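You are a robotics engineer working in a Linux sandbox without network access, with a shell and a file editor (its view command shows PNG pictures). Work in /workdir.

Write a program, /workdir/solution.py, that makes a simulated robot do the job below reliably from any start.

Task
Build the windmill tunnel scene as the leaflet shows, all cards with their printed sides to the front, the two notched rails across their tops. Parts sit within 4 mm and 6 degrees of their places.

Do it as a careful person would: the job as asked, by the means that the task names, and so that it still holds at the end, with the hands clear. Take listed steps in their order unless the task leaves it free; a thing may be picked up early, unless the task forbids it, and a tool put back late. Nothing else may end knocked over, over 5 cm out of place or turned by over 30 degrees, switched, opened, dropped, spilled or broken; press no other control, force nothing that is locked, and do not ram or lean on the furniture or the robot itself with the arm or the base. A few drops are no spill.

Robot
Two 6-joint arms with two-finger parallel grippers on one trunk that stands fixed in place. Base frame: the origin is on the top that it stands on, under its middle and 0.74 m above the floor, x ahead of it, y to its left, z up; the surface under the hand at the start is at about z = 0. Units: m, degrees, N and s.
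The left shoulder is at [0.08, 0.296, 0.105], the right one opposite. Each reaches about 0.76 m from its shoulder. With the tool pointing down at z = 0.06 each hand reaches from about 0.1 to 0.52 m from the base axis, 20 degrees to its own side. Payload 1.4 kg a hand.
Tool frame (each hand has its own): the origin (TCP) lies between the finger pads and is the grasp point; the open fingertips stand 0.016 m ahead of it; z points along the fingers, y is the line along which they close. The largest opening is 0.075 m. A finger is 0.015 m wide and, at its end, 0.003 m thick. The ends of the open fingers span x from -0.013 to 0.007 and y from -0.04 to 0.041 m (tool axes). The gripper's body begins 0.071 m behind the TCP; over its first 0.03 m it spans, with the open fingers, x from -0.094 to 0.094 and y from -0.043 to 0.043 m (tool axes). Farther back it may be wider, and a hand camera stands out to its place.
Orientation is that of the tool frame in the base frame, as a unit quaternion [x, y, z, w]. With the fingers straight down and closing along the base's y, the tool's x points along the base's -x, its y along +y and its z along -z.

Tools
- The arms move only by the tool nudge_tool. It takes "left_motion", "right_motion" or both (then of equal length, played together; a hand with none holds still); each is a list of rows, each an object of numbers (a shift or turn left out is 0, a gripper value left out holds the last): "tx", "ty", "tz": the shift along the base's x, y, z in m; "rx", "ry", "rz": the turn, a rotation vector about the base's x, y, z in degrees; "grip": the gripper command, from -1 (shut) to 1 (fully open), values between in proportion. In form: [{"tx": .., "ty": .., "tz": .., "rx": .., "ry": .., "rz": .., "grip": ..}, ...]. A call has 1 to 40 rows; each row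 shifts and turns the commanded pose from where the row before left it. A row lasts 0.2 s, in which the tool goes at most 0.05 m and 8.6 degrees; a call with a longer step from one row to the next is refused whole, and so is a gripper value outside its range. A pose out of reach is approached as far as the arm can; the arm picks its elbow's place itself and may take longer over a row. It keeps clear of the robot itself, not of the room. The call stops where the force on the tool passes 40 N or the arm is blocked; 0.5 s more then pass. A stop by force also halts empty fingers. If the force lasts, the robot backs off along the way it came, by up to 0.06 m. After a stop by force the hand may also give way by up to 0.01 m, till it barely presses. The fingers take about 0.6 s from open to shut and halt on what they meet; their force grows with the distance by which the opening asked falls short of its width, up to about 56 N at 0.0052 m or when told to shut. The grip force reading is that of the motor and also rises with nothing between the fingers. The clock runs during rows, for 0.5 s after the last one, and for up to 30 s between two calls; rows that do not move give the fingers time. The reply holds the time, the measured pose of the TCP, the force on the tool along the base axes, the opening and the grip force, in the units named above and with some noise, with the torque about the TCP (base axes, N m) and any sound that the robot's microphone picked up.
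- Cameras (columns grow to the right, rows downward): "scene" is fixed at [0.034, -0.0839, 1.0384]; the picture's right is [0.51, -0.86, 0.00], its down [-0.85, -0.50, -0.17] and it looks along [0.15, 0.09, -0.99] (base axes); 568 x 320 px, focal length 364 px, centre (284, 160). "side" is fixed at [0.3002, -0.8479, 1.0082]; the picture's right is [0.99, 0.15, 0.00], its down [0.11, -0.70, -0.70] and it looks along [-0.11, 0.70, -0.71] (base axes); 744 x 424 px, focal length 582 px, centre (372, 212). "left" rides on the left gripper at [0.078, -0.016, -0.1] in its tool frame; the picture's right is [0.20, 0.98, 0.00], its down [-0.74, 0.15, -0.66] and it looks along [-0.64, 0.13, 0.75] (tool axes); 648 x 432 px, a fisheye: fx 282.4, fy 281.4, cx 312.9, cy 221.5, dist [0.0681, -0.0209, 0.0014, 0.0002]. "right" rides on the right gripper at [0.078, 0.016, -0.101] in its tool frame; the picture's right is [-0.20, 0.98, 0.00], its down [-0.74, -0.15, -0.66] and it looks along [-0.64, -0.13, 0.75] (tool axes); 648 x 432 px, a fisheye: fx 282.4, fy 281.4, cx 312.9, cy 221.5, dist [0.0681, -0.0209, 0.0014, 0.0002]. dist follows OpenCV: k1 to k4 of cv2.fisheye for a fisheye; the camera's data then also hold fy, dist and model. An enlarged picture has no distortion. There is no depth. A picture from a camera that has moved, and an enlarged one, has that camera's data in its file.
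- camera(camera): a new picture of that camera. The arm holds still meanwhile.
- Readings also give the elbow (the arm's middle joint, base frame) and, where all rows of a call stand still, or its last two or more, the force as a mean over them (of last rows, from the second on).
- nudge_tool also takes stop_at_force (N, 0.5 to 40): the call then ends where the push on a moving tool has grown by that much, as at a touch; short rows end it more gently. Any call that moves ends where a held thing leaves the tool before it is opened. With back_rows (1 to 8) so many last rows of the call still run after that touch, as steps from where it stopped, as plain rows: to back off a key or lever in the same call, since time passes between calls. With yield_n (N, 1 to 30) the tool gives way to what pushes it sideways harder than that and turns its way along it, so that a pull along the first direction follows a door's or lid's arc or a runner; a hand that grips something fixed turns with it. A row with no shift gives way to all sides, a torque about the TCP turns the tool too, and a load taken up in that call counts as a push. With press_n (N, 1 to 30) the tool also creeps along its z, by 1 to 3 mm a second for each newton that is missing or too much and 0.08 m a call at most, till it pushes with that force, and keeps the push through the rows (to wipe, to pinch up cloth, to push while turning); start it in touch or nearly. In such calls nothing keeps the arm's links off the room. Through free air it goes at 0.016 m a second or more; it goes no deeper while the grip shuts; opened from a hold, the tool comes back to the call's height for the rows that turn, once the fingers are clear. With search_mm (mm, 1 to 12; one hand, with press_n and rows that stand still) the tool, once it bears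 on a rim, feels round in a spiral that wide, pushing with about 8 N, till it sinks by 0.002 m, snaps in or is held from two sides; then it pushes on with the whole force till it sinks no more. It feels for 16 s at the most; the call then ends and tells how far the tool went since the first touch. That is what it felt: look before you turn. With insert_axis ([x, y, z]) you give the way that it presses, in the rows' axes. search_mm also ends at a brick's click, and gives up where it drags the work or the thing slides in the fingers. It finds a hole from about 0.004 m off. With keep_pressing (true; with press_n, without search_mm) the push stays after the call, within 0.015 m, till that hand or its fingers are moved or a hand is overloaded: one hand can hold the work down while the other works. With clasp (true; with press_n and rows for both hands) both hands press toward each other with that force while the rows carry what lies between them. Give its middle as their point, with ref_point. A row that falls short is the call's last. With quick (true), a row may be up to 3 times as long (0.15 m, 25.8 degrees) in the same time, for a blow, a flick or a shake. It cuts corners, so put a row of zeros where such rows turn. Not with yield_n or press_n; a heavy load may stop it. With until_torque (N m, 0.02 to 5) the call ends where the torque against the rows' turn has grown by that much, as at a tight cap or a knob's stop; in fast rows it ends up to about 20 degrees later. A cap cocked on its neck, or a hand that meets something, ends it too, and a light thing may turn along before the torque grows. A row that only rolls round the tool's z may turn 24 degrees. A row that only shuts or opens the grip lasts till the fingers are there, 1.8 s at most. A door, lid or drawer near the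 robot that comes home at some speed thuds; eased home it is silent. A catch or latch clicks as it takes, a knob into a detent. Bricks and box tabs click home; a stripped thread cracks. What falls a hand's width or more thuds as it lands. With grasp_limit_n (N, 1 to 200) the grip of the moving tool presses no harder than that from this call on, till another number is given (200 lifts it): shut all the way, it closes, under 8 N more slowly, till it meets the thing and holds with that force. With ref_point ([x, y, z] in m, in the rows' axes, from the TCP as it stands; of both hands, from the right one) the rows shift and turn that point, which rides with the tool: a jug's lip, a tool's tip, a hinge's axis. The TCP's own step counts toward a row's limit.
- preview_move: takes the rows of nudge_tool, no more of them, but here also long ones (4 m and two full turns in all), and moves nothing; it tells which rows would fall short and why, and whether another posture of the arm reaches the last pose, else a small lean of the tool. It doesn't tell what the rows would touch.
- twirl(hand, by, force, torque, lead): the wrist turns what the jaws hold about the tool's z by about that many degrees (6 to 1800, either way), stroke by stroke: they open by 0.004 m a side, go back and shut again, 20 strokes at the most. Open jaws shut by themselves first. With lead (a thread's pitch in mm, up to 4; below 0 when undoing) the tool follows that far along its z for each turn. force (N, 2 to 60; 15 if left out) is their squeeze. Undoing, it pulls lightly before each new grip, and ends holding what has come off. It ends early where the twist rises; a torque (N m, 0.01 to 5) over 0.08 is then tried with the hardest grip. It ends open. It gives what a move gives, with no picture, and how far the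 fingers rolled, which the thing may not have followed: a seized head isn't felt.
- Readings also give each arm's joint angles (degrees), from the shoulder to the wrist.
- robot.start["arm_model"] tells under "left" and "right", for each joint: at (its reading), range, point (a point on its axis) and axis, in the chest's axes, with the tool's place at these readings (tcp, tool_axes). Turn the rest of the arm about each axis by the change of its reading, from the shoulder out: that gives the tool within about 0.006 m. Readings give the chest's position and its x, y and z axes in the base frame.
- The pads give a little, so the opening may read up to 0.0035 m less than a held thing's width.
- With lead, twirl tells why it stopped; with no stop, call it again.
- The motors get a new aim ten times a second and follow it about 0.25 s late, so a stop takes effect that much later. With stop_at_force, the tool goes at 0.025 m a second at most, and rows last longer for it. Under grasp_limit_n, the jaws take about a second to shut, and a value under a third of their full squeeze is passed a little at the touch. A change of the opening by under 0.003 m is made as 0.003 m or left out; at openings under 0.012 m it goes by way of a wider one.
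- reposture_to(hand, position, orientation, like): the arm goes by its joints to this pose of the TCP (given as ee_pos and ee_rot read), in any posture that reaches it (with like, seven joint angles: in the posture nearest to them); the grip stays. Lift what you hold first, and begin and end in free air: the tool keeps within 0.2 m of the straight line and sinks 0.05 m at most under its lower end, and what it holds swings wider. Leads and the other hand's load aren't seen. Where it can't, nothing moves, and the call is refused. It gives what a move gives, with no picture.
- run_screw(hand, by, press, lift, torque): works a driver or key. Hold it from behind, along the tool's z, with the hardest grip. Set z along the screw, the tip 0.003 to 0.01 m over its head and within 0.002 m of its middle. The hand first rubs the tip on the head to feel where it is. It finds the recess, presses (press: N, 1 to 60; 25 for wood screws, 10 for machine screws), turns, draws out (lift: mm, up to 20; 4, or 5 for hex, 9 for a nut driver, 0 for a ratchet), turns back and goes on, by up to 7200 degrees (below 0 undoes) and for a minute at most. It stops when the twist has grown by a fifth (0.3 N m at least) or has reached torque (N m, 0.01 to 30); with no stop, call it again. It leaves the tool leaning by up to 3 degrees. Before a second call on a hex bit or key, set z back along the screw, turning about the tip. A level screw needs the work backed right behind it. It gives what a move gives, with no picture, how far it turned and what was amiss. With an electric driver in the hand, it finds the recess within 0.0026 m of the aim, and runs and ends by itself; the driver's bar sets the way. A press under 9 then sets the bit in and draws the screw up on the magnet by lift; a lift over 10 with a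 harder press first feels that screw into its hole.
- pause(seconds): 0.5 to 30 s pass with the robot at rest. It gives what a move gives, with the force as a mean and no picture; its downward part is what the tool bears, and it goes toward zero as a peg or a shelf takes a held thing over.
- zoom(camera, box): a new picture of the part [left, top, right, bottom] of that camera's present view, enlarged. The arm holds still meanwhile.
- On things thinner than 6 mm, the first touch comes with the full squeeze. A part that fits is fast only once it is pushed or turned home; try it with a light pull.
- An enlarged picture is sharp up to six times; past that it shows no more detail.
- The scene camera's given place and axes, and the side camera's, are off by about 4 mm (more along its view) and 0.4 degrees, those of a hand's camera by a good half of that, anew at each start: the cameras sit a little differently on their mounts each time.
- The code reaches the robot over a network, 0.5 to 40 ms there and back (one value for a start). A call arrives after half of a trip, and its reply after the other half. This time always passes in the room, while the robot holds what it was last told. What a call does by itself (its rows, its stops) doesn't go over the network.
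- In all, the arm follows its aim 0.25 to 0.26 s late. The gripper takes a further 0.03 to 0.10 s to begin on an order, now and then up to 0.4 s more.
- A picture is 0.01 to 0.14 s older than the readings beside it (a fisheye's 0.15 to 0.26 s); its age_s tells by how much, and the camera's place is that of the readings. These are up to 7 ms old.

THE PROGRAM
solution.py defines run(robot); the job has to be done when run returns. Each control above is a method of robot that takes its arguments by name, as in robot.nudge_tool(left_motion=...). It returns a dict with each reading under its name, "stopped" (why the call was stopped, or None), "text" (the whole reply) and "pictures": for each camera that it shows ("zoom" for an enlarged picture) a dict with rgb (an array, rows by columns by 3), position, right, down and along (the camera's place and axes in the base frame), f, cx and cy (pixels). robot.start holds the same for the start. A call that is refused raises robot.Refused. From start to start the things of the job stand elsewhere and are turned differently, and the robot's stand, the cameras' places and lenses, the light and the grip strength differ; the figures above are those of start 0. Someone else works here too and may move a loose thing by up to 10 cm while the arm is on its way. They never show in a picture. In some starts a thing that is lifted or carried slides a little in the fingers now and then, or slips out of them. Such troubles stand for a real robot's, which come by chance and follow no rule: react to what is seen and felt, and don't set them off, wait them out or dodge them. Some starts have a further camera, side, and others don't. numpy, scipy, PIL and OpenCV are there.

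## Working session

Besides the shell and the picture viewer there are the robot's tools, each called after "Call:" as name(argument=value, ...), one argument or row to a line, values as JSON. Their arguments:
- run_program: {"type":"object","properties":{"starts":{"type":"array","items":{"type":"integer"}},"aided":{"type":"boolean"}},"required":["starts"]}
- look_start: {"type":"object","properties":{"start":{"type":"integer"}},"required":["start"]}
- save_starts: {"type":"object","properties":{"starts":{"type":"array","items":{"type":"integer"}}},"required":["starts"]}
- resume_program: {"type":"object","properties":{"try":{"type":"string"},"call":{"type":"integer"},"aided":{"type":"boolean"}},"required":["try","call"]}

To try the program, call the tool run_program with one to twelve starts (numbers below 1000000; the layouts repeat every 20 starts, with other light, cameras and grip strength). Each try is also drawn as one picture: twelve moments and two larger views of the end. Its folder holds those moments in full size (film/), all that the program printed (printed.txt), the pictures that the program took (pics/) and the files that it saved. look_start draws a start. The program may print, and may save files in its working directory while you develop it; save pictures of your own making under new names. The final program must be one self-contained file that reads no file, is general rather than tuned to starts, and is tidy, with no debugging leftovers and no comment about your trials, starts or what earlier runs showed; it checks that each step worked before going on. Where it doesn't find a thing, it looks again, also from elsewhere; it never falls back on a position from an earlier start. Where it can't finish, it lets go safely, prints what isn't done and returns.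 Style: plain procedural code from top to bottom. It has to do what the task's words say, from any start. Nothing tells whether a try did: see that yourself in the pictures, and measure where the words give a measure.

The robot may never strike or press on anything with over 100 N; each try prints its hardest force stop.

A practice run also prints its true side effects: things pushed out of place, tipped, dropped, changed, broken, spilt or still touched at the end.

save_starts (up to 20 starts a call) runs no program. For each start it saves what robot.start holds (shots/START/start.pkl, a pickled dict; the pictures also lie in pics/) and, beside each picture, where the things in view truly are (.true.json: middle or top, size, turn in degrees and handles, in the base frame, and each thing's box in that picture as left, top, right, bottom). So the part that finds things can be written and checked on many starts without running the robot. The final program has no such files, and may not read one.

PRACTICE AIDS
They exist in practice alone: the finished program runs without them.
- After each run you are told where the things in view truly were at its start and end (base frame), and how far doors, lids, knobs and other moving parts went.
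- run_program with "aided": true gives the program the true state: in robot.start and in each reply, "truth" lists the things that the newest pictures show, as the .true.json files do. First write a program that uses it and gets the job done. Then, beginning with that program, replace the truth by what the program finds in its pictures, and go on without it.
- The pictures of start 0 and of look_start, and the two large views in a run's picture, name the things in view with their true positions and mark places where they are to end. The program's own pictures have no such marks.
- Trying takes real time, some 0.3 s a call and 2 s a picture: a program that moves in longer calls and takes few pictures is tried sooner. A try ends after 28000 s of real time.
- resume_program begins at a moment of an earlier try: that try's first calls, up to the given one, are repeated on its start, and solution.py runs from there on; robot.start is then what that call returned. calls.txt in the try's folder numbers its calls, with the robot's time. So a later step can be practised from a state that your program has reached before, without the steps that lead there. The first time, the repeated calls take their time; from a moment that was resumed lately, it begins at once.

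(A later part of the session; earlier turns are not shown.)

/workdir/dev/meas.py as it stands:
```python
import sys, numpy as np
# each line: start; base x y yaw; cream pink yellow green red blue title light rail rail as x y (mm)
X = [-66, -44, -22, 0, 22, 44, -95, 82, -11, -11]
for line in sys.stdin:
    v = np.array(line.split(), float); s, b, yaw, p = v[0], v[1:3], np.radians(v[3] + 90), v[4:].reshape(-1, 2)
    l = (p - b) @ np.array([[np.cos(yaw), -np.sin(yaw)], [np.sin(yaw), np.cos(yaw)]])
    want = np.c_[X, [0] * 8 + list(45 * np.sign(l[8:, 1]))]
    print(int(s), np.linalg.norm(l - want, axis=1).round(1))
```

Call:
run_program(
  starts=[103,104,105,106,107,108,109,110,111,113,115,117],
)

```text
start 103: the program ran to its end; ended at 900 s after 667 calls; force stops 0; side effects: none; picture: runs/027_start103/film.png
truly, at the start (base frame, m): slotted base middle [0.221, 0.113, 0.012], turned -87.0 degrees; cream arch card middle [0.45, 0.279, 0.063], turned -96.0 degrees; pink tulip card middle [0.41, -0.121, 0.063], turned -100.0 degrees; yellow fence card middle [0.379, 0.286, 0.063], turned -96.0 degrees; green tree card middle [0.446, -0.127, 0.063], turned -100.0 degrees; red windmill card middle [0.375, -0.115, 0.063], turned -100.0 degrees; blue sky card middle [0.414, 0.283, 0.063], turned -96.0 degrees; white title card middle [0.337, -0.108, 0.023], turned -100.0 degrees; battery tea light middle [0.204, -0.025, 0.018], turned -104.0 degrees; notched top rail middle [0.186, 0.285, 0.012], turned -8.0 degrees; notched top rail middle [0.274, 0.294, 0.012], turned 9.0 degrees; spacing stick middle [0.36, -0.29, 0.007], turned 0.0 degrees; spacing stick middle [0.36, -0.345, 0.007], turned 0.0 degrees; card rack middle [0.416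, 0.283, 0.01], turned -96.0 degrees; letter d block middle [0.365, -0.417, 0.012], turned -90.0 degrees; letter t block middle [0.44, -0.417, 0.012], turned -90.0 degrees
truly, at the end (base frame, m): slotted base middle [0.221, 0.113, 0.012], turned -87.0 degrees; cream arch card middle [0.155, 0.11, 0.066], turned -87.0 degrees; pink tulip card middle [0.177, 0.111, 0.066], turned -87.0 degrees; yellow fence card middle [0.199, 0.112, 0.066], turned -87.0 degrees; green tree card middle [0.221, 0.113, 0.066], turned -87.0 degrees; red windmill card middle [0.243, 0.114, 0.066], turned -87.0 degrees; blue sky card middle [0.265, 0.115, 0.066], turned -87.0 degrees; white title card middle [0.127, 0.107, 0.026], turned -87.0 degrees; battery tea light middle [0.302, 0.117, 0.033], turned 118.0 degrees; notched top rail middle [0.213, 0.067, 0.121], turned 93.0 degrees; notched top rail middle [0.208, 0.158, 0.121], turned 93.0 degrees; red clamp bar middle [0.238, -0.63, 0.005], turned -90.0 degrees; thumb nut middle [0.227, -0.48, 0.006], turned 90.0 degrees; brad tin middle [0.305, 0.655, 0.008], turned -80.0 degrees; letter e block middle [0.29, -0.485, 0.012], turned -90.0 degrees; fern stamp middle [0.305, 0.74, 0.009], turned -96.0 degrees
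The scene is built.

start 104: the program ran to its end; ended at 901 s after 665 calls; force stops 0; side effects: none; picture: runs/027_start104/film.png
truly, at the start (base frame, m): slotted base middle [0.321, 0.136, 0.012], turned -83.0 degrees; cream arch card middle [0.434, 0.36, 0.063], turned -93.0 degrees; pink tulip card middle [0.361, -0.087, 0.063], turned -86.0 degrees; yellow fence card middle [0.363, 0.364, 0.063], turned -93.0 degrees; green tree card middle [0.397, -0.084, 0.063], turned -86.0 degrees; red windmill card middle [0.325, -0.09, 0.063], turned -86.0 degrees; blue sky card middle [0.399, 0.362, 0.063], turned -93.0 degrees; white title card middle [0.288, -0.092, 0.023], turned -86.0 degrees; battery tea light middle [0.133, 0.023, 0.018], turned 49.0 degrees; notched top rail middle [0.145, 0.288, 0.012], turned -17.0 degrees; notched top rail middle [0.24, 0.323, 0.012], turned 35.0 degrees; spacing stick middle [0.36, -0.295, 0.007], turned 0.0 degrees; spacing stick middle [0.36, -0.24, 0.007], turned 0.0 degrees; letter d block middle [0.365, -0.367, 0.012], turned -90.0 degrees; letter t block middle [0.44, -0.367, 0.012], turned -90.0 degrees; letter n block middle [0.29, -0.367, 0.012], turned -90.0 degrees
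truly, at the end (base frame, m): slotted base middle [0.321, 0.136, 0.012], turned -83.0 degrees; cream arch card middle [0.255, 0.128, 0.066], turned -83.0 degrees; pink tulip card middle [0.277, 0.131, 0.066], turned -83.0 degrees; yellow fence card middle [0.299, 0.134, 0.066], turned -83.0 degrees; green tree card middle [0.321, 0.136, 0.066], turned -83.0 degrees; red windmill card middle [0.343, 0.139, 0.066], turned -83.0 degrees; blue sky card middle [0.365, 0.142, 0.066], turned -83.0 degrees; white title card middle [0.227, 0.124, 0.026], turned -83.0 degrees; battery tea light middle [0.402, 0.146, 0.033], turned -143.0 degrees; notched top rail middle [0.316, 0.09, 0.121], turned 98.0 degrees; notched top rail middle [0.304, 0.179, 0.121], turned 97.0 degrees; red clamp bar middle [0.238, -0.58, 0.005], turned -90.0 degrees; thumb nut middle [0.227, -0.43, 0.006], turned 90.0 degrees; brad tin middle [0.305, 0.705, 0.008], turned -80.0 degrees; letter e block middle [0.29, -0.435, 0.012], turned -90.0 degrees; fern stamp middle [0.305, 0.79, 0.009], turned -96.0 degrees
The scene is built.

start 105: the program ran to its end; ended at 924 s after 680 calls; force stops 0; side effects: none; picture: runs/027_start105/film.png
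truly, at the start (base frame, m): slotted base middle [0.31, 0.044, 0.012], turned -80.0 degrees; cream arch card middle [0.42, 0.244, 0.063], turned -91.0 degrees; pink tulip card middle [0.335, -0.151, 0.063], turned -84.0 degrees; yellow fence card middle [0.344, 0.245, 0.063], turned -91.0 degrees; green tree card middle [0.371, -0.148, 0.063], turned -84.0 degrees; red windmill card middle [0.299, -0.155, 0.063], turned -84.0 degrees; blue sky card middle [0.38, 0.244, 0.063], turned -91.0 degrees; white title card middle [0.262, -0.158, 0.023], turned -84.0 degrees; battery tea light middle [0.102, -0.01, 0.018], turned -165.0 degrees; notched top rail middle [0.185, 0.259, 0.012], turned 7.0 degrees; notched top rail middle [0.236, 0.221, 0.012], turned -5.0 degrees; card rack middle [0.382, 0.244, 0.01], turned -91.0 degrees; spacing stick middle [0.31, -0.34, 0.007], turned 0.0 degrees; spacing stick middle [0.31, -0.395, 0.007], turned 0.0 degrees; card rack middle [0.316, -0.153, 0.01], turned -84.0 degrees; letter t block middle [0.39, -0.467, 0.012], turned -90.0 degrees
truly, at the end (base frame, m): slotted base middle [0.31, 0.044, 0.012], turned -80.0 degrees; cream arch card middle [0.245, 0.033, 0.066], turned -80.0 degrees; pink tulip card middle [0.267, 0.037, 0.066], turned -80.0 degrees; yellow fence card middle [0.288, 0.04, 0.066], turned -80.0 degrees; green tree card middle [0.31, 0.044, 0.066], turned -80.0 degrees; red windmill card middle [0.332, 0.048, 0.066], turned -80.0 degrees; blue sky card middle [0.353, 0.051, 0.066], turned -80.0 degrees; white title card middle [0.216, 0.029, 0.026], turned -80.0 degrees; battery tea light middle [0.39, 0.058, 0.033], turned 4.0 degrees; notched top rail middle [0.307, -0.002, 0.121], turned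 -80.0 degrees; notched top rail middle [0.292, 0.087, 0.121], turned 99.0 degrees; thumb nut middle [0.177, -0.53, 0.006], turned 90.0 degrees; letter e block middle [0.24, -0.535, 0.012], turned -90.0 degrees; red clamp bar middle [0.188, -0.68, 0.005], turned -90.0 degrees; letter n block middle [0.24, -0.467, 0.012], turned -90.0 degrees; brad tin middle [0.255, 0.605, 0.008], turned -80.0 degrees
The scene is built.

start 106: the program ran to its end; ended at 867 s after 676 calls; force stops 0; side effects: none; picture: runs/027_start106/film.png
truly, at the start (base frame, m): slotted base middle [0.281, 0.136, 0.012], turned -90.0 degrees; cream arch card middle [0.38, 0.351, 0.063], turned -80.0 degrees; pink tulip card middle [0.319, -0.073, 0.063], turned -117.0 degrees; yellow fence card middle [0.309, 0.339, 0.063], turned -80.0 degrees; green tree card middle [0.351, -0.089, 0.063], turned -117.0 degrees; red windmill card middle [0.287, -0.057, 0.063], turned -117.0 degrees; blue sky card middle [0.345, 0.345, 0.063], turned -80.0 degrees; white title card middle [0.253, -0.04, 0.023], turned -117.0 degrees; battery tea light middle [0.09, 0.066, 0.018], turned -139.0 degrees; notched top rail middle [0.169, 0.305, 0.012], turned 9.0 degrees; notched top rail middle [0.228, 0.317, 0.012], turned 3.0 degrees; letter t block middle [0.39, -0.367, 0.012], turned -90.0 degrees; card rack middle [0.346, 0.345, 0.01], turned -80.0 degrees; spacing stick middle [0.31, -0.295, 0.007], turned 0.0 degrees; spacing stick middle [0.31, -0.24, 0.007], turned 0.0 degrees; letter d block middle [0.315, -0.367, 0.012], turned -90.0 degrees
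truly, at the end (base frame, m): slotted base middle [0.281, 0.136, 0.012], turned -90.0 degrees; cream arch card middle [0.215, 0.136, 0.066], turned -90.0 degrees; pink tulip card middle [0.237, 0.136, 0.066], turned -90.0 degrees; yellow fence card middle [0.259, 0.136, 0.066], turned -90.0 degrees; green tree card middle [0.281, 0.136, 0.066], turned -90.0 degrees; red windmill card middle [0.303, 0.136, 0.066], turned -90.0 degrees; blue sky card middle [0.325, 0.136, 0.066], turned -90.0 degrees; white title card middle [0.186, 0.137, 0.026], turned -90.0 degrees; battery tea light middle [0.362, 0.135, 0.033], turned -38.0 degrees; notched top rail middle [0.27, 0.091, 0.121], turned -90.0 degrees; notched top rail middle [0.27, 0.181, 0.121], turned 90.0 degrees; red clamp bar middle [0.188, -0.58, 0.005], turned -90.0 degrees; letter e block middle [0.24, -0.435, 0.012], turned -90.0 degrees; brad tin middle [0.255, 0.705, 0.008], turned -80.0 degrees; type chase middle [0.325, -0.58, 0.013], turned -90.0 degrees; letter n block middle [0.24, -0.367, 0.012], turned -90.0 degrees
The scene is built.

start 107: the simulator could not run this start; take another

start 108: the program ran to its end; ended at 1113 s after 786 calls; force stops 0; side effects: none; picture: runs/027_start108/film.png
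truly, at the start (base frame, m): slotted base middle [0.375, 0.133, 0.012], turned -82.0 degrees; cream arch card middle [0.434, 0.342, 0.063], turned -87.0 degrees; pink tulip card middle [0.361, -0.093, 0.063], turned -95.0 degrees; yellow fence card middle [0.362, 0.339, 0.063], turned -87.0 degrees; green tree card middle [0.397, -0.096, 0.063], turned -95.0 degrees; red windmill card middle [0.325, -0.09, 0.063], turned -95.0 degrees; blue sky card middle [0.398, 0.341, 0.063], turned -87.0 degrees; white title card middle [0.288, -0.087, 0.023], turned -95.0 degrees; battery tea light middle [0.164, 0.092, 0.018], turned 151.0 degrees; notched top rail middle [0.211, 0.276, 0.012], turned 7.0 degrees; notched top rail middle [0.294, 0.319, 0.012], turned 13.0 degrees; spacing stick middle [0.36, -0.295, 0.007], turned 0.0 degrees; spacing stick middle [0.36, -0.24, 0.007], turned 0.0 degrees; letter d block middle [0.365, -0.367, 0.012], turned -90.0 degrees; letter t block middle [0.44, -0.367, 0.012], turned -90.0 degrees; card rack middle [0.4, 0.341, 0.01], turned -87.0 degrees
truly, at the end (base frame, m): slotted base middle [0.375, 0.133, 0.012], turned -82.0 degrees; cream arch card middle [0.31, 0.122, 0.066], turned -82.0 degrees; pink tulip card middle [0.332, 0.126, 0.066], turned -81.0 degrees; yellow fence card middle [0.353, 0.129, 0.066], turned -82.0 degrees; green tree card middle [0.375, 0.133, 0.066], turned -81.0 degrees; red windmill card middle [0.397, 0.136, 0.066], turned -81.0 degrees; blue sky card middle [0.419, 0.139, 0.066], turned -81.0 degrees; white title card middle [0.281, 0.119, 0.026], turned -82.0 degrees; battery tea light middle [0.455, 0.145, 0.033], turned 20.0 degrees; notched top rail middle [0.371, 0.086, 0.121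], turned 98.0 degrees; notched top rail middle [0.357, 0.175, 0.121], turned 99.0 degrees; red clamp bar middle [0.238, -0.58, 0.005], turned -90.0 degrees; thumb nut middle [0.227, -0.43, 0.006], turned 90.0 degrees; brad tin middle [0.305, 0.705, 0.008], turned -80.0 degrees; letter e block middle [0.29, -0.435, 0.012], turned -90.0 degrees; letter n block middle [0.29, -0.367, 0.012], turned -90.0 degrees
Setback: the rail 2 isn't where it was
The scene is built.

start 109: the program ran to its end; ended at 911 s after 686 calls; force stops 0; side effects: none; picture: runs/027_start109/film.png
truly, at the start (base frame, m): slotted base middle [0.346, 0.104, 0.012], turned -85.0 degrees; cream arch card middle [0.438, 0.314, 0.063], turned -90.0 degrees; pink tulip card middle [0.42, -0.151, 0.063], turned -104.0 degrees; yellow fence card middle [0.366, 0.314, 0.063], turned -90.0 degrees; green tree card middle [0.455, -0.16, 0.063], turned -104.0 degrees; red windmill card middle [0.385, -0.143, 0.063], turned -104.0 degrees; blue sky card middle [0.402, 0.314, 0.063], turned -90.0 degrees; white title card middle [0.349, -0.134, 0.023], turned -104.0 degrees; battery tea light middle [0.275, -0.078, 0.018], turned -104.0 degrees; notched top rail middle [0.18, 0.263, 0.012], turned -26.0 degrees; notched top rail middle [0.263, 0.307, 0.012], turned 2.0 degrees; spacing stick middle [0.36, -0.29, 0.007], turned 0.0 degrees; spacing stick middle [0.36, -0.345, 0.007], turned 0.0 degrees; card rack middle [0.404, 0.314, 0.01], turned -90.0 degrees; letter d block middle [0.365, -0.417, 0.012], turned -90.0 degrees; letter t block middle [0.44, -0.417, 0.012], turned -90.0 degrees
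truly, at the end (base frame, m): slotted base middle [0.346, 0.104, 0.012], turned -85.0 degrees; cream arch card middle [0.28, 0.099, 0.066], turned -85.0 degrees; pink tulip card middle [0.302, 0.1, 0.066], turned -85.0 degrees; yellow fence card middle [0.324, 0.102, 0.066], turned -85.0 degrees; green tree card middle [0.346, 0.103, 0.066], turned -85.0 degrees; red windmill card middle [0.368, 0.105, 0.066], turned -85.0 degrees; blue sky card middle [0.39, 0.107, 0.066], turned -85.0 degrees; white title card middle [0.252, 0.096, 0.026], turned -85.0 degrees; battery tea light middle [0.427, 0.11, 0.033], turned 142.0 degrees; notched top rail middle [0.339, 0.058, 0.121], turned -86.0 degrees; notched top rail middle [0.332, 0.147, 0.121], turned 94.0 degrees; red clamp bar middle [0.238, -0.63, 0.005], turned -90.0 degrees; brad tin middle [0.305, 0.655, 0.008], turned -80.0 degrees; fern stamp middle [0.305, 0.74, 0.009], turned -96.0 degrees; type chase middle [0.375, -0.63, 0.013], turned -90.0 degrees; letter d block middle [0.365, -0.417, 0.012], turned -90.0 degrees
The scene is built.

start 110: the program ran to its end; ended at 899 s after 678 calls; force stops 0; side effects: none; picture: runs/027_start110/film.png
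truly, at the start (base frame, m): slotted base middle [0.389, 0.079, 0.012], turned -87.0 degrees; cream arch card middle [0.483, 0.263, 0.063], turned -89.0 degrees; pink tulip card middle [0.374, -0.117, 0.063], turned -72.0 degrees; yellow fence card middle [0.412, 0.262, 0.063], turned -89.0 degrees; green tree card middle [0.408, -0.105, 0.063], turned -72.0 degrees; red windmill card middle [0.34, -0.128, 0.063], turned -72.0 degrees; blue sky card middle [0.448, 0.263, 0.063], turned -89.0 degrees; white title card middle [0.304, -0.139, 0.023], turned -72.0 degrees; battery tea light middle [0.143, 0.001, 0.018], turned -44.0 degrees; notched top rail middle [0.227, 0.219, 0.012], turned -9.0 degrees; notched top rail middle [0.333, 0.256, 0.012], turned 22.0 degrees; spacing stick middle [0.36, -0.29, 0.007], turned 0.0 degrees; spacing stick middle [0.36, -0.345, 0.007], turned 0.0 degrees; card rack middle [0.449, 0.263, 0.01], turned -89.0 degrees; letter d block middle [0.365, -0.417, 0.012], turned -90.0 degrees; letter t block middle [0.44, -0.417, 0.012], turned -90.0 degrees
truly, at the end (base frame, m): slotted base middle [0.389, 0.079, 0.012], turned -87.0 degrees; cream arch card middle [0.323, 0.076, 0.066], turned -87.0 degrees; pink tulip card middle [0.345, 0.078, 0.066], turned -87.0 degrees; yellow fence card middle [0.367, 0.078, 0.066], turned -87.0 degrees; green tree card middle [0.389, 0.08, 0.066], turned -87.0 degrees; red windmill card middle [0.411, 0.081, 0.066], turned -87.0 degrees; blue sky card middle [0.433, 0.082, 0.066], turned -87.0 degrees; white title card middle [0.294, 0.075, 0.026], turned -87.0 degrees; battery tea light middle [0.47, 0.084, 0.033], turned -82.0 degrees; notched top rail middle [0.38, 0.034, 0.121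], turned 93.0 degrees; notched top rail middle [0.376, 0.124, 0.121], turned 93.0 degrees; red clamp bar middle [0.238, -0.63, 0.005], turned -90.0 degrees; thumb nut middle [0.227, -0.48, 0.006], turned 90.0 degrees; brad tin middle [0.305, 0.655, 0.008], turned -80.0 degrees; letter e block middle [0.29, -0.485, 0.012], turned -90.0 degrees; fern stamp middle [0.305, 0.74, 0.009], turned -96.0 degrees
The scene is built.

start 111: the program ran to its end; ended at 969 s after 734 calls; force stops 0; side effects: none; picture: runs/027_start111/film.png
truly, at the start (base frame, m): slotted base middle [0.339, 0.054, 0.012], turned -93.0 degrees; cream arch card middle [0.405, 0.238, 0.063], turned -97.0 degrees; pink tulip card middle [0.3, -0.197, 0.063], turned -86.0 degrees; yellow fence card middle [0.335, 0.247, 0.063], turned -97.0 degrees; green tree card middle [0.336, -0.194, 0.063], turned -86.0 degrees; red windmill card middle [0.264, -0.199, 0.063], turned -86.0 degrees; blue sky card middle [0.369, 0.243, 0.063], turned -97.0 degrees; white title card middle [0.227, -0.201, 0.023], turned -86.0 degrees; battery tea light middle [0.166, -0.203, 0.018], turned 153.0 degrees; notched top rail middle [0.114, 0.166, 0.012], turned -1.0 degrees; notched top rail middle [0.158, 0.219, 0.012], turned -10.0 degrees; card rack middle [0.371, 0.243, 0.01], turned -97.0 degrees; spacing stick middle [0.31, -0.34, 0.007], turned 0.0 degrees; spacing stick middle [0.31, -0.395, 0.007], turned 0.0 degrees; card rack middle [0.281, -0.198, 0.01], turned -86.0 degrees; letter t block middle [0.39, -0.467, 0.012], turned -90.0 degrees
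truly, at the end (base frame, m): slotted base middle [0.339, 0.054, 0.012], turned -93.0 degrees; cream arch card middle [0.274, 0.057, 0.066], turned -93.0 degrees; pink tulip card middle [0.296, 0.056, 0.066], turned -93.0 degrees; yellow fence card middle [0.318, 0.055, 0.066], turned -93.0 degrees; green tree card middle [0.34, 0.053, 0.066], turned -93.0 degrees; red windmill card middle [0.362, 0.053, 0.066], turned -93.0 degrees; blue sky card middle [0.384, 0.051, 0.066], turned -93.0 degrees; white title card middle [0.245, 0.058, 0.026], turned -93.0 degrees; battery tea light middle [0.421, 0.049, 0.033], turned -169.0 degrees; notched top rail middle [0.331, 0.099, 0.121], turned -93.0 degrees; notched top rail middle [0.327, 0.009, 0.121], turned -93.0 degrees; thumb nut middle [0.177, -0.53, 0.006], turned 90.0 degrees; brad tin middle [0.255, 0.605, 0.008], turned -80.0 degrees; red clamp bar middle [0.188, -0.68, 0.005], turned -90.0 degrees; letter e block middle [0.24, -0.535, 0.012], turned -90.0 degrees; fern stamp middle [0.255, 0.69, 0.009], turned -96.0 degrees
truly, parts that move: teal mailer right inner wall turns from 90 (shut) to 0 (open) degrees: -0 at the start, -0 to -0 on the way, -0 at the end
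The scene is built.

start 113: the program ran to its end; ended at 947 s after 744 calls; force stops 0; side effects: none; picture: runs/027_start113/film.png
truly, at the start (base frame, m): slotted base middle [0.375, 0.1, 0.012], turned -84.0 degrees; cream arch card middle [0.474, 0.314, 0.063], turned -89.0 degrees; pink tulip card middle [0.446, -0.128, 0.063], turned -108.0 degrees; yellow fence card middle [0.402, 0.313, 0.063], turned -89.0 degrees; green tree card middle [0.48, -0.14, 0.063], turned -108.0 degrees; red windmill card middle [0.412, -0.117, 0.063], turned -108.0 degrees; blue sky card middle [0.438, 0.313, 0.063], turned -89.0 degrees; white title card middle [0.376, -0.105, 0.023], turned -108.0 degrees; battery tea light middle [0.146, 0.068, 0.018], turned -102.0 degrees; notched top rail middle [0.187, 0.29, 0.012], turned -36.0 degrees; notched top rail middle [0.295, 0.295, 0.012], turned -5.0 degrees; spacing stick middle [0.36, -0.29, 0.007], turned 0.0 degrees; spacing stick middle [0.36, -0.345, 0.007], turned 0.0 degrees; letter d block middle [0.365, -0.417, 0.012], turned -90.0 degrees; letter t block middle [0.44, -0.417, 0.012], turned -90.0 degrees; card rack middle [0.439, 0.313, 0.01], turned -89.0 degrees
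truly, at the end (base frame, m): slotted base middle [0.375, 0.101, 0.012], turned -84.0 degrees; cream arch card middle [0.31, 0.093, 0.066], turned -83.0 degrees; pink tulip card middle [0.331, 0.095, 0.066], turned -84.0 degrees; yellow fence card middle [0.353, 0.098, 0.066], turned -84.0 degrees; green tree card middle [0.375, 0.1, 0.066], turned -84.0 degrees; red windmill card middle [0.397, 0.103, 0.066], turned -84.0 degrees; blue sky card middle [0.419, 0.105, 0.066], turned -84.0 degrees; white title card middle [0.281, 0.09, 0.026], turned -84.0 degrees; battery tea light middle [0.456, 0.11, 0.033], turned -136.0 degrees; notched top rail middle [0.359, 0.143, 0.121], turned -84.0 degrees; notched top rail middle [0.37, 0.054, 0.121], turned -84.0 degrees; red clamp bar middle [0.238, -0.63, 0.005], turned -90.0 degrees; brad tin middle [0.305, 0.655, 0.008], turned -80.0 degrees; letter e block middle [0.29, -0.485, 0.012], turned -90.0 degrees; fern stamp middle [0.305, 0.74, 0.009], turned -96.0 degrees; letter n block middle [0.29, -0.417, 0.012], turned -90.0 degrees
The scene is built.

start 115: the program ran to its end; ended at 961 s after 750 calls; force stops 0; side effects: none; picture: runs/027_start115/film.png
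truly, at the start (base frame, m): slotted base middle [0.362, 0.125, 0.012], turned -86.0 degrees; cream arch card middle [0.459, 0.348, 0.063], turned -89.0 degrees; pink tulip card middle [0.369, -0.093, 0.063], turned -120.0 degrees; yellow fence card middle [0.387, 0.346, 0.063], turned -89.0 degrees; green tree card middle [0.4, -0.111, 0.063], turned -120.0 degrees; red windmill card middle [0.338, -0.075, 0.063], turned -120.0 degrees; blue sky card middle [0.423, 0.347, 0.063], turned -89.0 degrees; white title card middle [0.305, -0.056, 0.023], turned -120.0 degrees; battery tea light middle [0.158, 0.074, 0.018], turned 135.0 degrees; notched top rail middle [0.173, 0.278, 0.012], turned 2.0 degrees; notched top rail middle [0.25, 0.299, 0.012], turned -169.0 degrees; spacing stick middle [0.36, -0.295, 0.007], turned 0.0 degrees; spacing stick middle [0.36, -0.24, 0.007], turned 0.0 degrees; card rack middle [0.425, 0.347, 0.01], turned -89.0 degrees; letter d block middle [0.365, -0.367, 0.012], turned -90.0 degrees; letter t block middle [0.44, -0.367, 0.012], turned -90.0 degrees
truly, at the end (base frame, m): slotted base middle [0.362, 0.125, 0.012], turned -86.0 degrees; cream arch card middle [0.296, 0.12, 0.066], turned -86.0 degrees; pink tulip card middle [0.319, 0.121, 0.066], turned -86.0 degrees; yellow fence card middle [0.34, 0.123, 0.066], turned -86.0 degrees; green tree card middle [0.362, 0.125, 0.066], turned -86.0 degrees; red windmill card middle [0.384, 0.126, 0.066], turned -86.0 degrees; blue sky card middle [0.406, 0.128, 0.066], turned -86.0 degrees; white title card middle [0.268, 0.118, 0.026], turned -86.0 degrees; battery tea light middle [0.443, 0.131, 0.033], turned -1.0 degrees; notched top rail middle [0.355, 0.079, 0.121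], turned -86.0 degrees; notched top rail middle [0.348, 0.169, 0.121], turned -86.0 degrees; red clamp bar middle [0.238, -0.58, 0.005], turned -90.0 degrees; thumb nut middle [0.227, -0.43, 0.006], turned 90.0 degrees; letter e block middle [0.29, -0.435, 0.012], turned -90.0 degrees; brad tin middle [0.305, 0.705, 0.008], turned -80.0 degrees; letter n block middle [0.29, -0.367, 0.012], turned -90.0 degrees
The scene is built.

start 117: the program ran to its end; ended at 1265 s after 948 calls; force stops 0; side effects: none; picture: runs/027_start117/film.png
truly, at the start (base frame, m): slotted base middle [0.405, 0.097, 0.012], turned 94.0 degrees; cream arch card middle [0.492, 0.288, 0.063], turned -97.0 degrees; pink tulip card middle [0.384, -0.095, 0.063], turned -61.0 degrees; yellow fence card middle [0.42, 0.296, 0.063], turned -97.0 degrees; green tree card middle [0.415, -0.078, 0.063], turned -61.0 degrees; red windmill card middle [0.353, -0.113, 0.063], turned -61.0 degrees; blue sky card middle [0.456, 0.292, 0.063], turned -97.0 degrees; white title card middle [0.32, -0.131, 0.023], turned -61.0 degrees; battery tea light middle [0.171, 0.101, 0.018], turned 24.0 degrees; notched top rail middle [0.239, 0.213, 0.012], turned -20.0 degrees; notched top rail middle [0.352, 0.287, 0.012], turned -18.0 degrees; spacing stick middle [0.36, -0.29, 0.007], turned 0.0 degrees; spacing stick middle [0.36, -0.345, 0.007], turned 0.0 degrees; card rack middle [0.458, 0.292, 0.01], turned -97.0 degrees; letter d block middle [0.365, -0.417, 0.012], turned -90.0 degrees; letter t block middle [0.44, -0.417, 0.012], turned -90.0 degrees
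truly, at the end (base frame, m): slotted base middle [0.405, 0.097, 0.012], turned 94.0 degrees; cream arch card middle [0.472, 0.1, 0.066], turned 94.0 degrees; pink tulip card middle [0.45, 0.099, 0.066], turned 94.0 degrees; yellow fence card middle [0.428, 0.098, 0.066], turned 94.0 degrees; green tree card middle [0.406, 0.096, 0.066], turned 94.0 degrees; red windmill card middle [0.384, 0.095, 0.066], turned 94.0 degrees; blue sky card middle [0.362, 0.093, 0.066], turned 94.0 degrees; white title card middle [0.5, 0.103, 0.026], turned 94.0 degrees; battery tea light middle [0.325, 0.092, 0.033], turned 8.0 degrees; notched top rail middle [0.42, 0.052, 0.121], turned 94.0 degrees; notched top rail middle [0.414, 0.141, 0.121], turned -86.0 degrees; red clamp bar middle [0.238, -0.63, 0.005], turned -90.0 degrees; thumb nut middle [0.227, -0.48, 0.006], turned 90.0 degrees; letter e block middle [0.29, -0.485, 0.012], turned -90.0 degrees; brad tin middle [0.305, 0.655, 0.008], turned -80.0 degrees; letter n block middle [0.29, -0.417, 0.012], turned -90.0 degrees
The scene is built.
```

```bash
cd /workdir; cp solution.py dev/solution_027.py; ls runs | grep ^027; ls runs/027_start107 2>&1 | head; (dmesg 2>/dev/null | grep -i "oom\|killed" | tail -3); free -m | head -2; python3 dev/meas.py <<'EOF' | awk '{m=0; gsub(/[\[\]]/,""); for(i=2;i<=NF;i++) if($i>m) m=$i; printf "%s:%.1f ", $1, m} END {print ""}'
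103 221 113 -87 155 110 177 111 199 112 221 113 243 114 265 115 127 107 302 117 213 67 208 158
104 321 136 -83 255 128 277 131 299 134 321 136 343 139 365 142 227 124 402 146 316 90 304 179
105 310 44 -80 245 33 267 37 288 40 310 44 332 48 353 51 216 29 390 58 307 -2 292 87
106 281 136 -90 215 136 237 136 259 136 281 136 303 136 325 136 186 137 362 135 270 91 270 181
108 375 133 -82 310 122 332 126 353 129 375 133 397 136 419 139 281 119 455 145 371 86 357 175
109 346 104 -85 280 99 302 100 324 102 346 103 368 105 390 107 252 96 427 110 339 58 332 147
110 389 79 -87 323 76 345 78 367 78 389 80 411 81 433 82 294 75 470 84 380 34 376 124
111 339 54 -93 274 57 296 56 318 55 340 53 362 53 384 51 245 58 421 49 331 99 327 9
113 375 101 -84 310 93 331 95 353 98 375 100 397 103 419 105 281 90 456 110 359 143 370 54
115 362 125 -86 296 120 319 121 340 123 362 125 384 126 406 128 268 118 443 131 355 79 348 169
117 405 97 94 472 100 450 99 428 98 406 96 384 95 362 93 500 103 325 92 420 52 414 141
EOF
```

```text
027_start103
027_start104
027_start105
027_start106
027_start108
027_start109
027_start110
027_start111
027_start113
027_start115
027_start117
ls: cannot access 'runs/027_start107': No such file or directory
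               total        used        free      shared  buff/cache   available
Mem:            3984         405        3387          13         457        3579
103:1.3 104:0.7 105:1.6 106:1.4 108:1.8 109:1.3 110:1.3 111:1.5 113:1.7 115:1.3 117:2.0 
```

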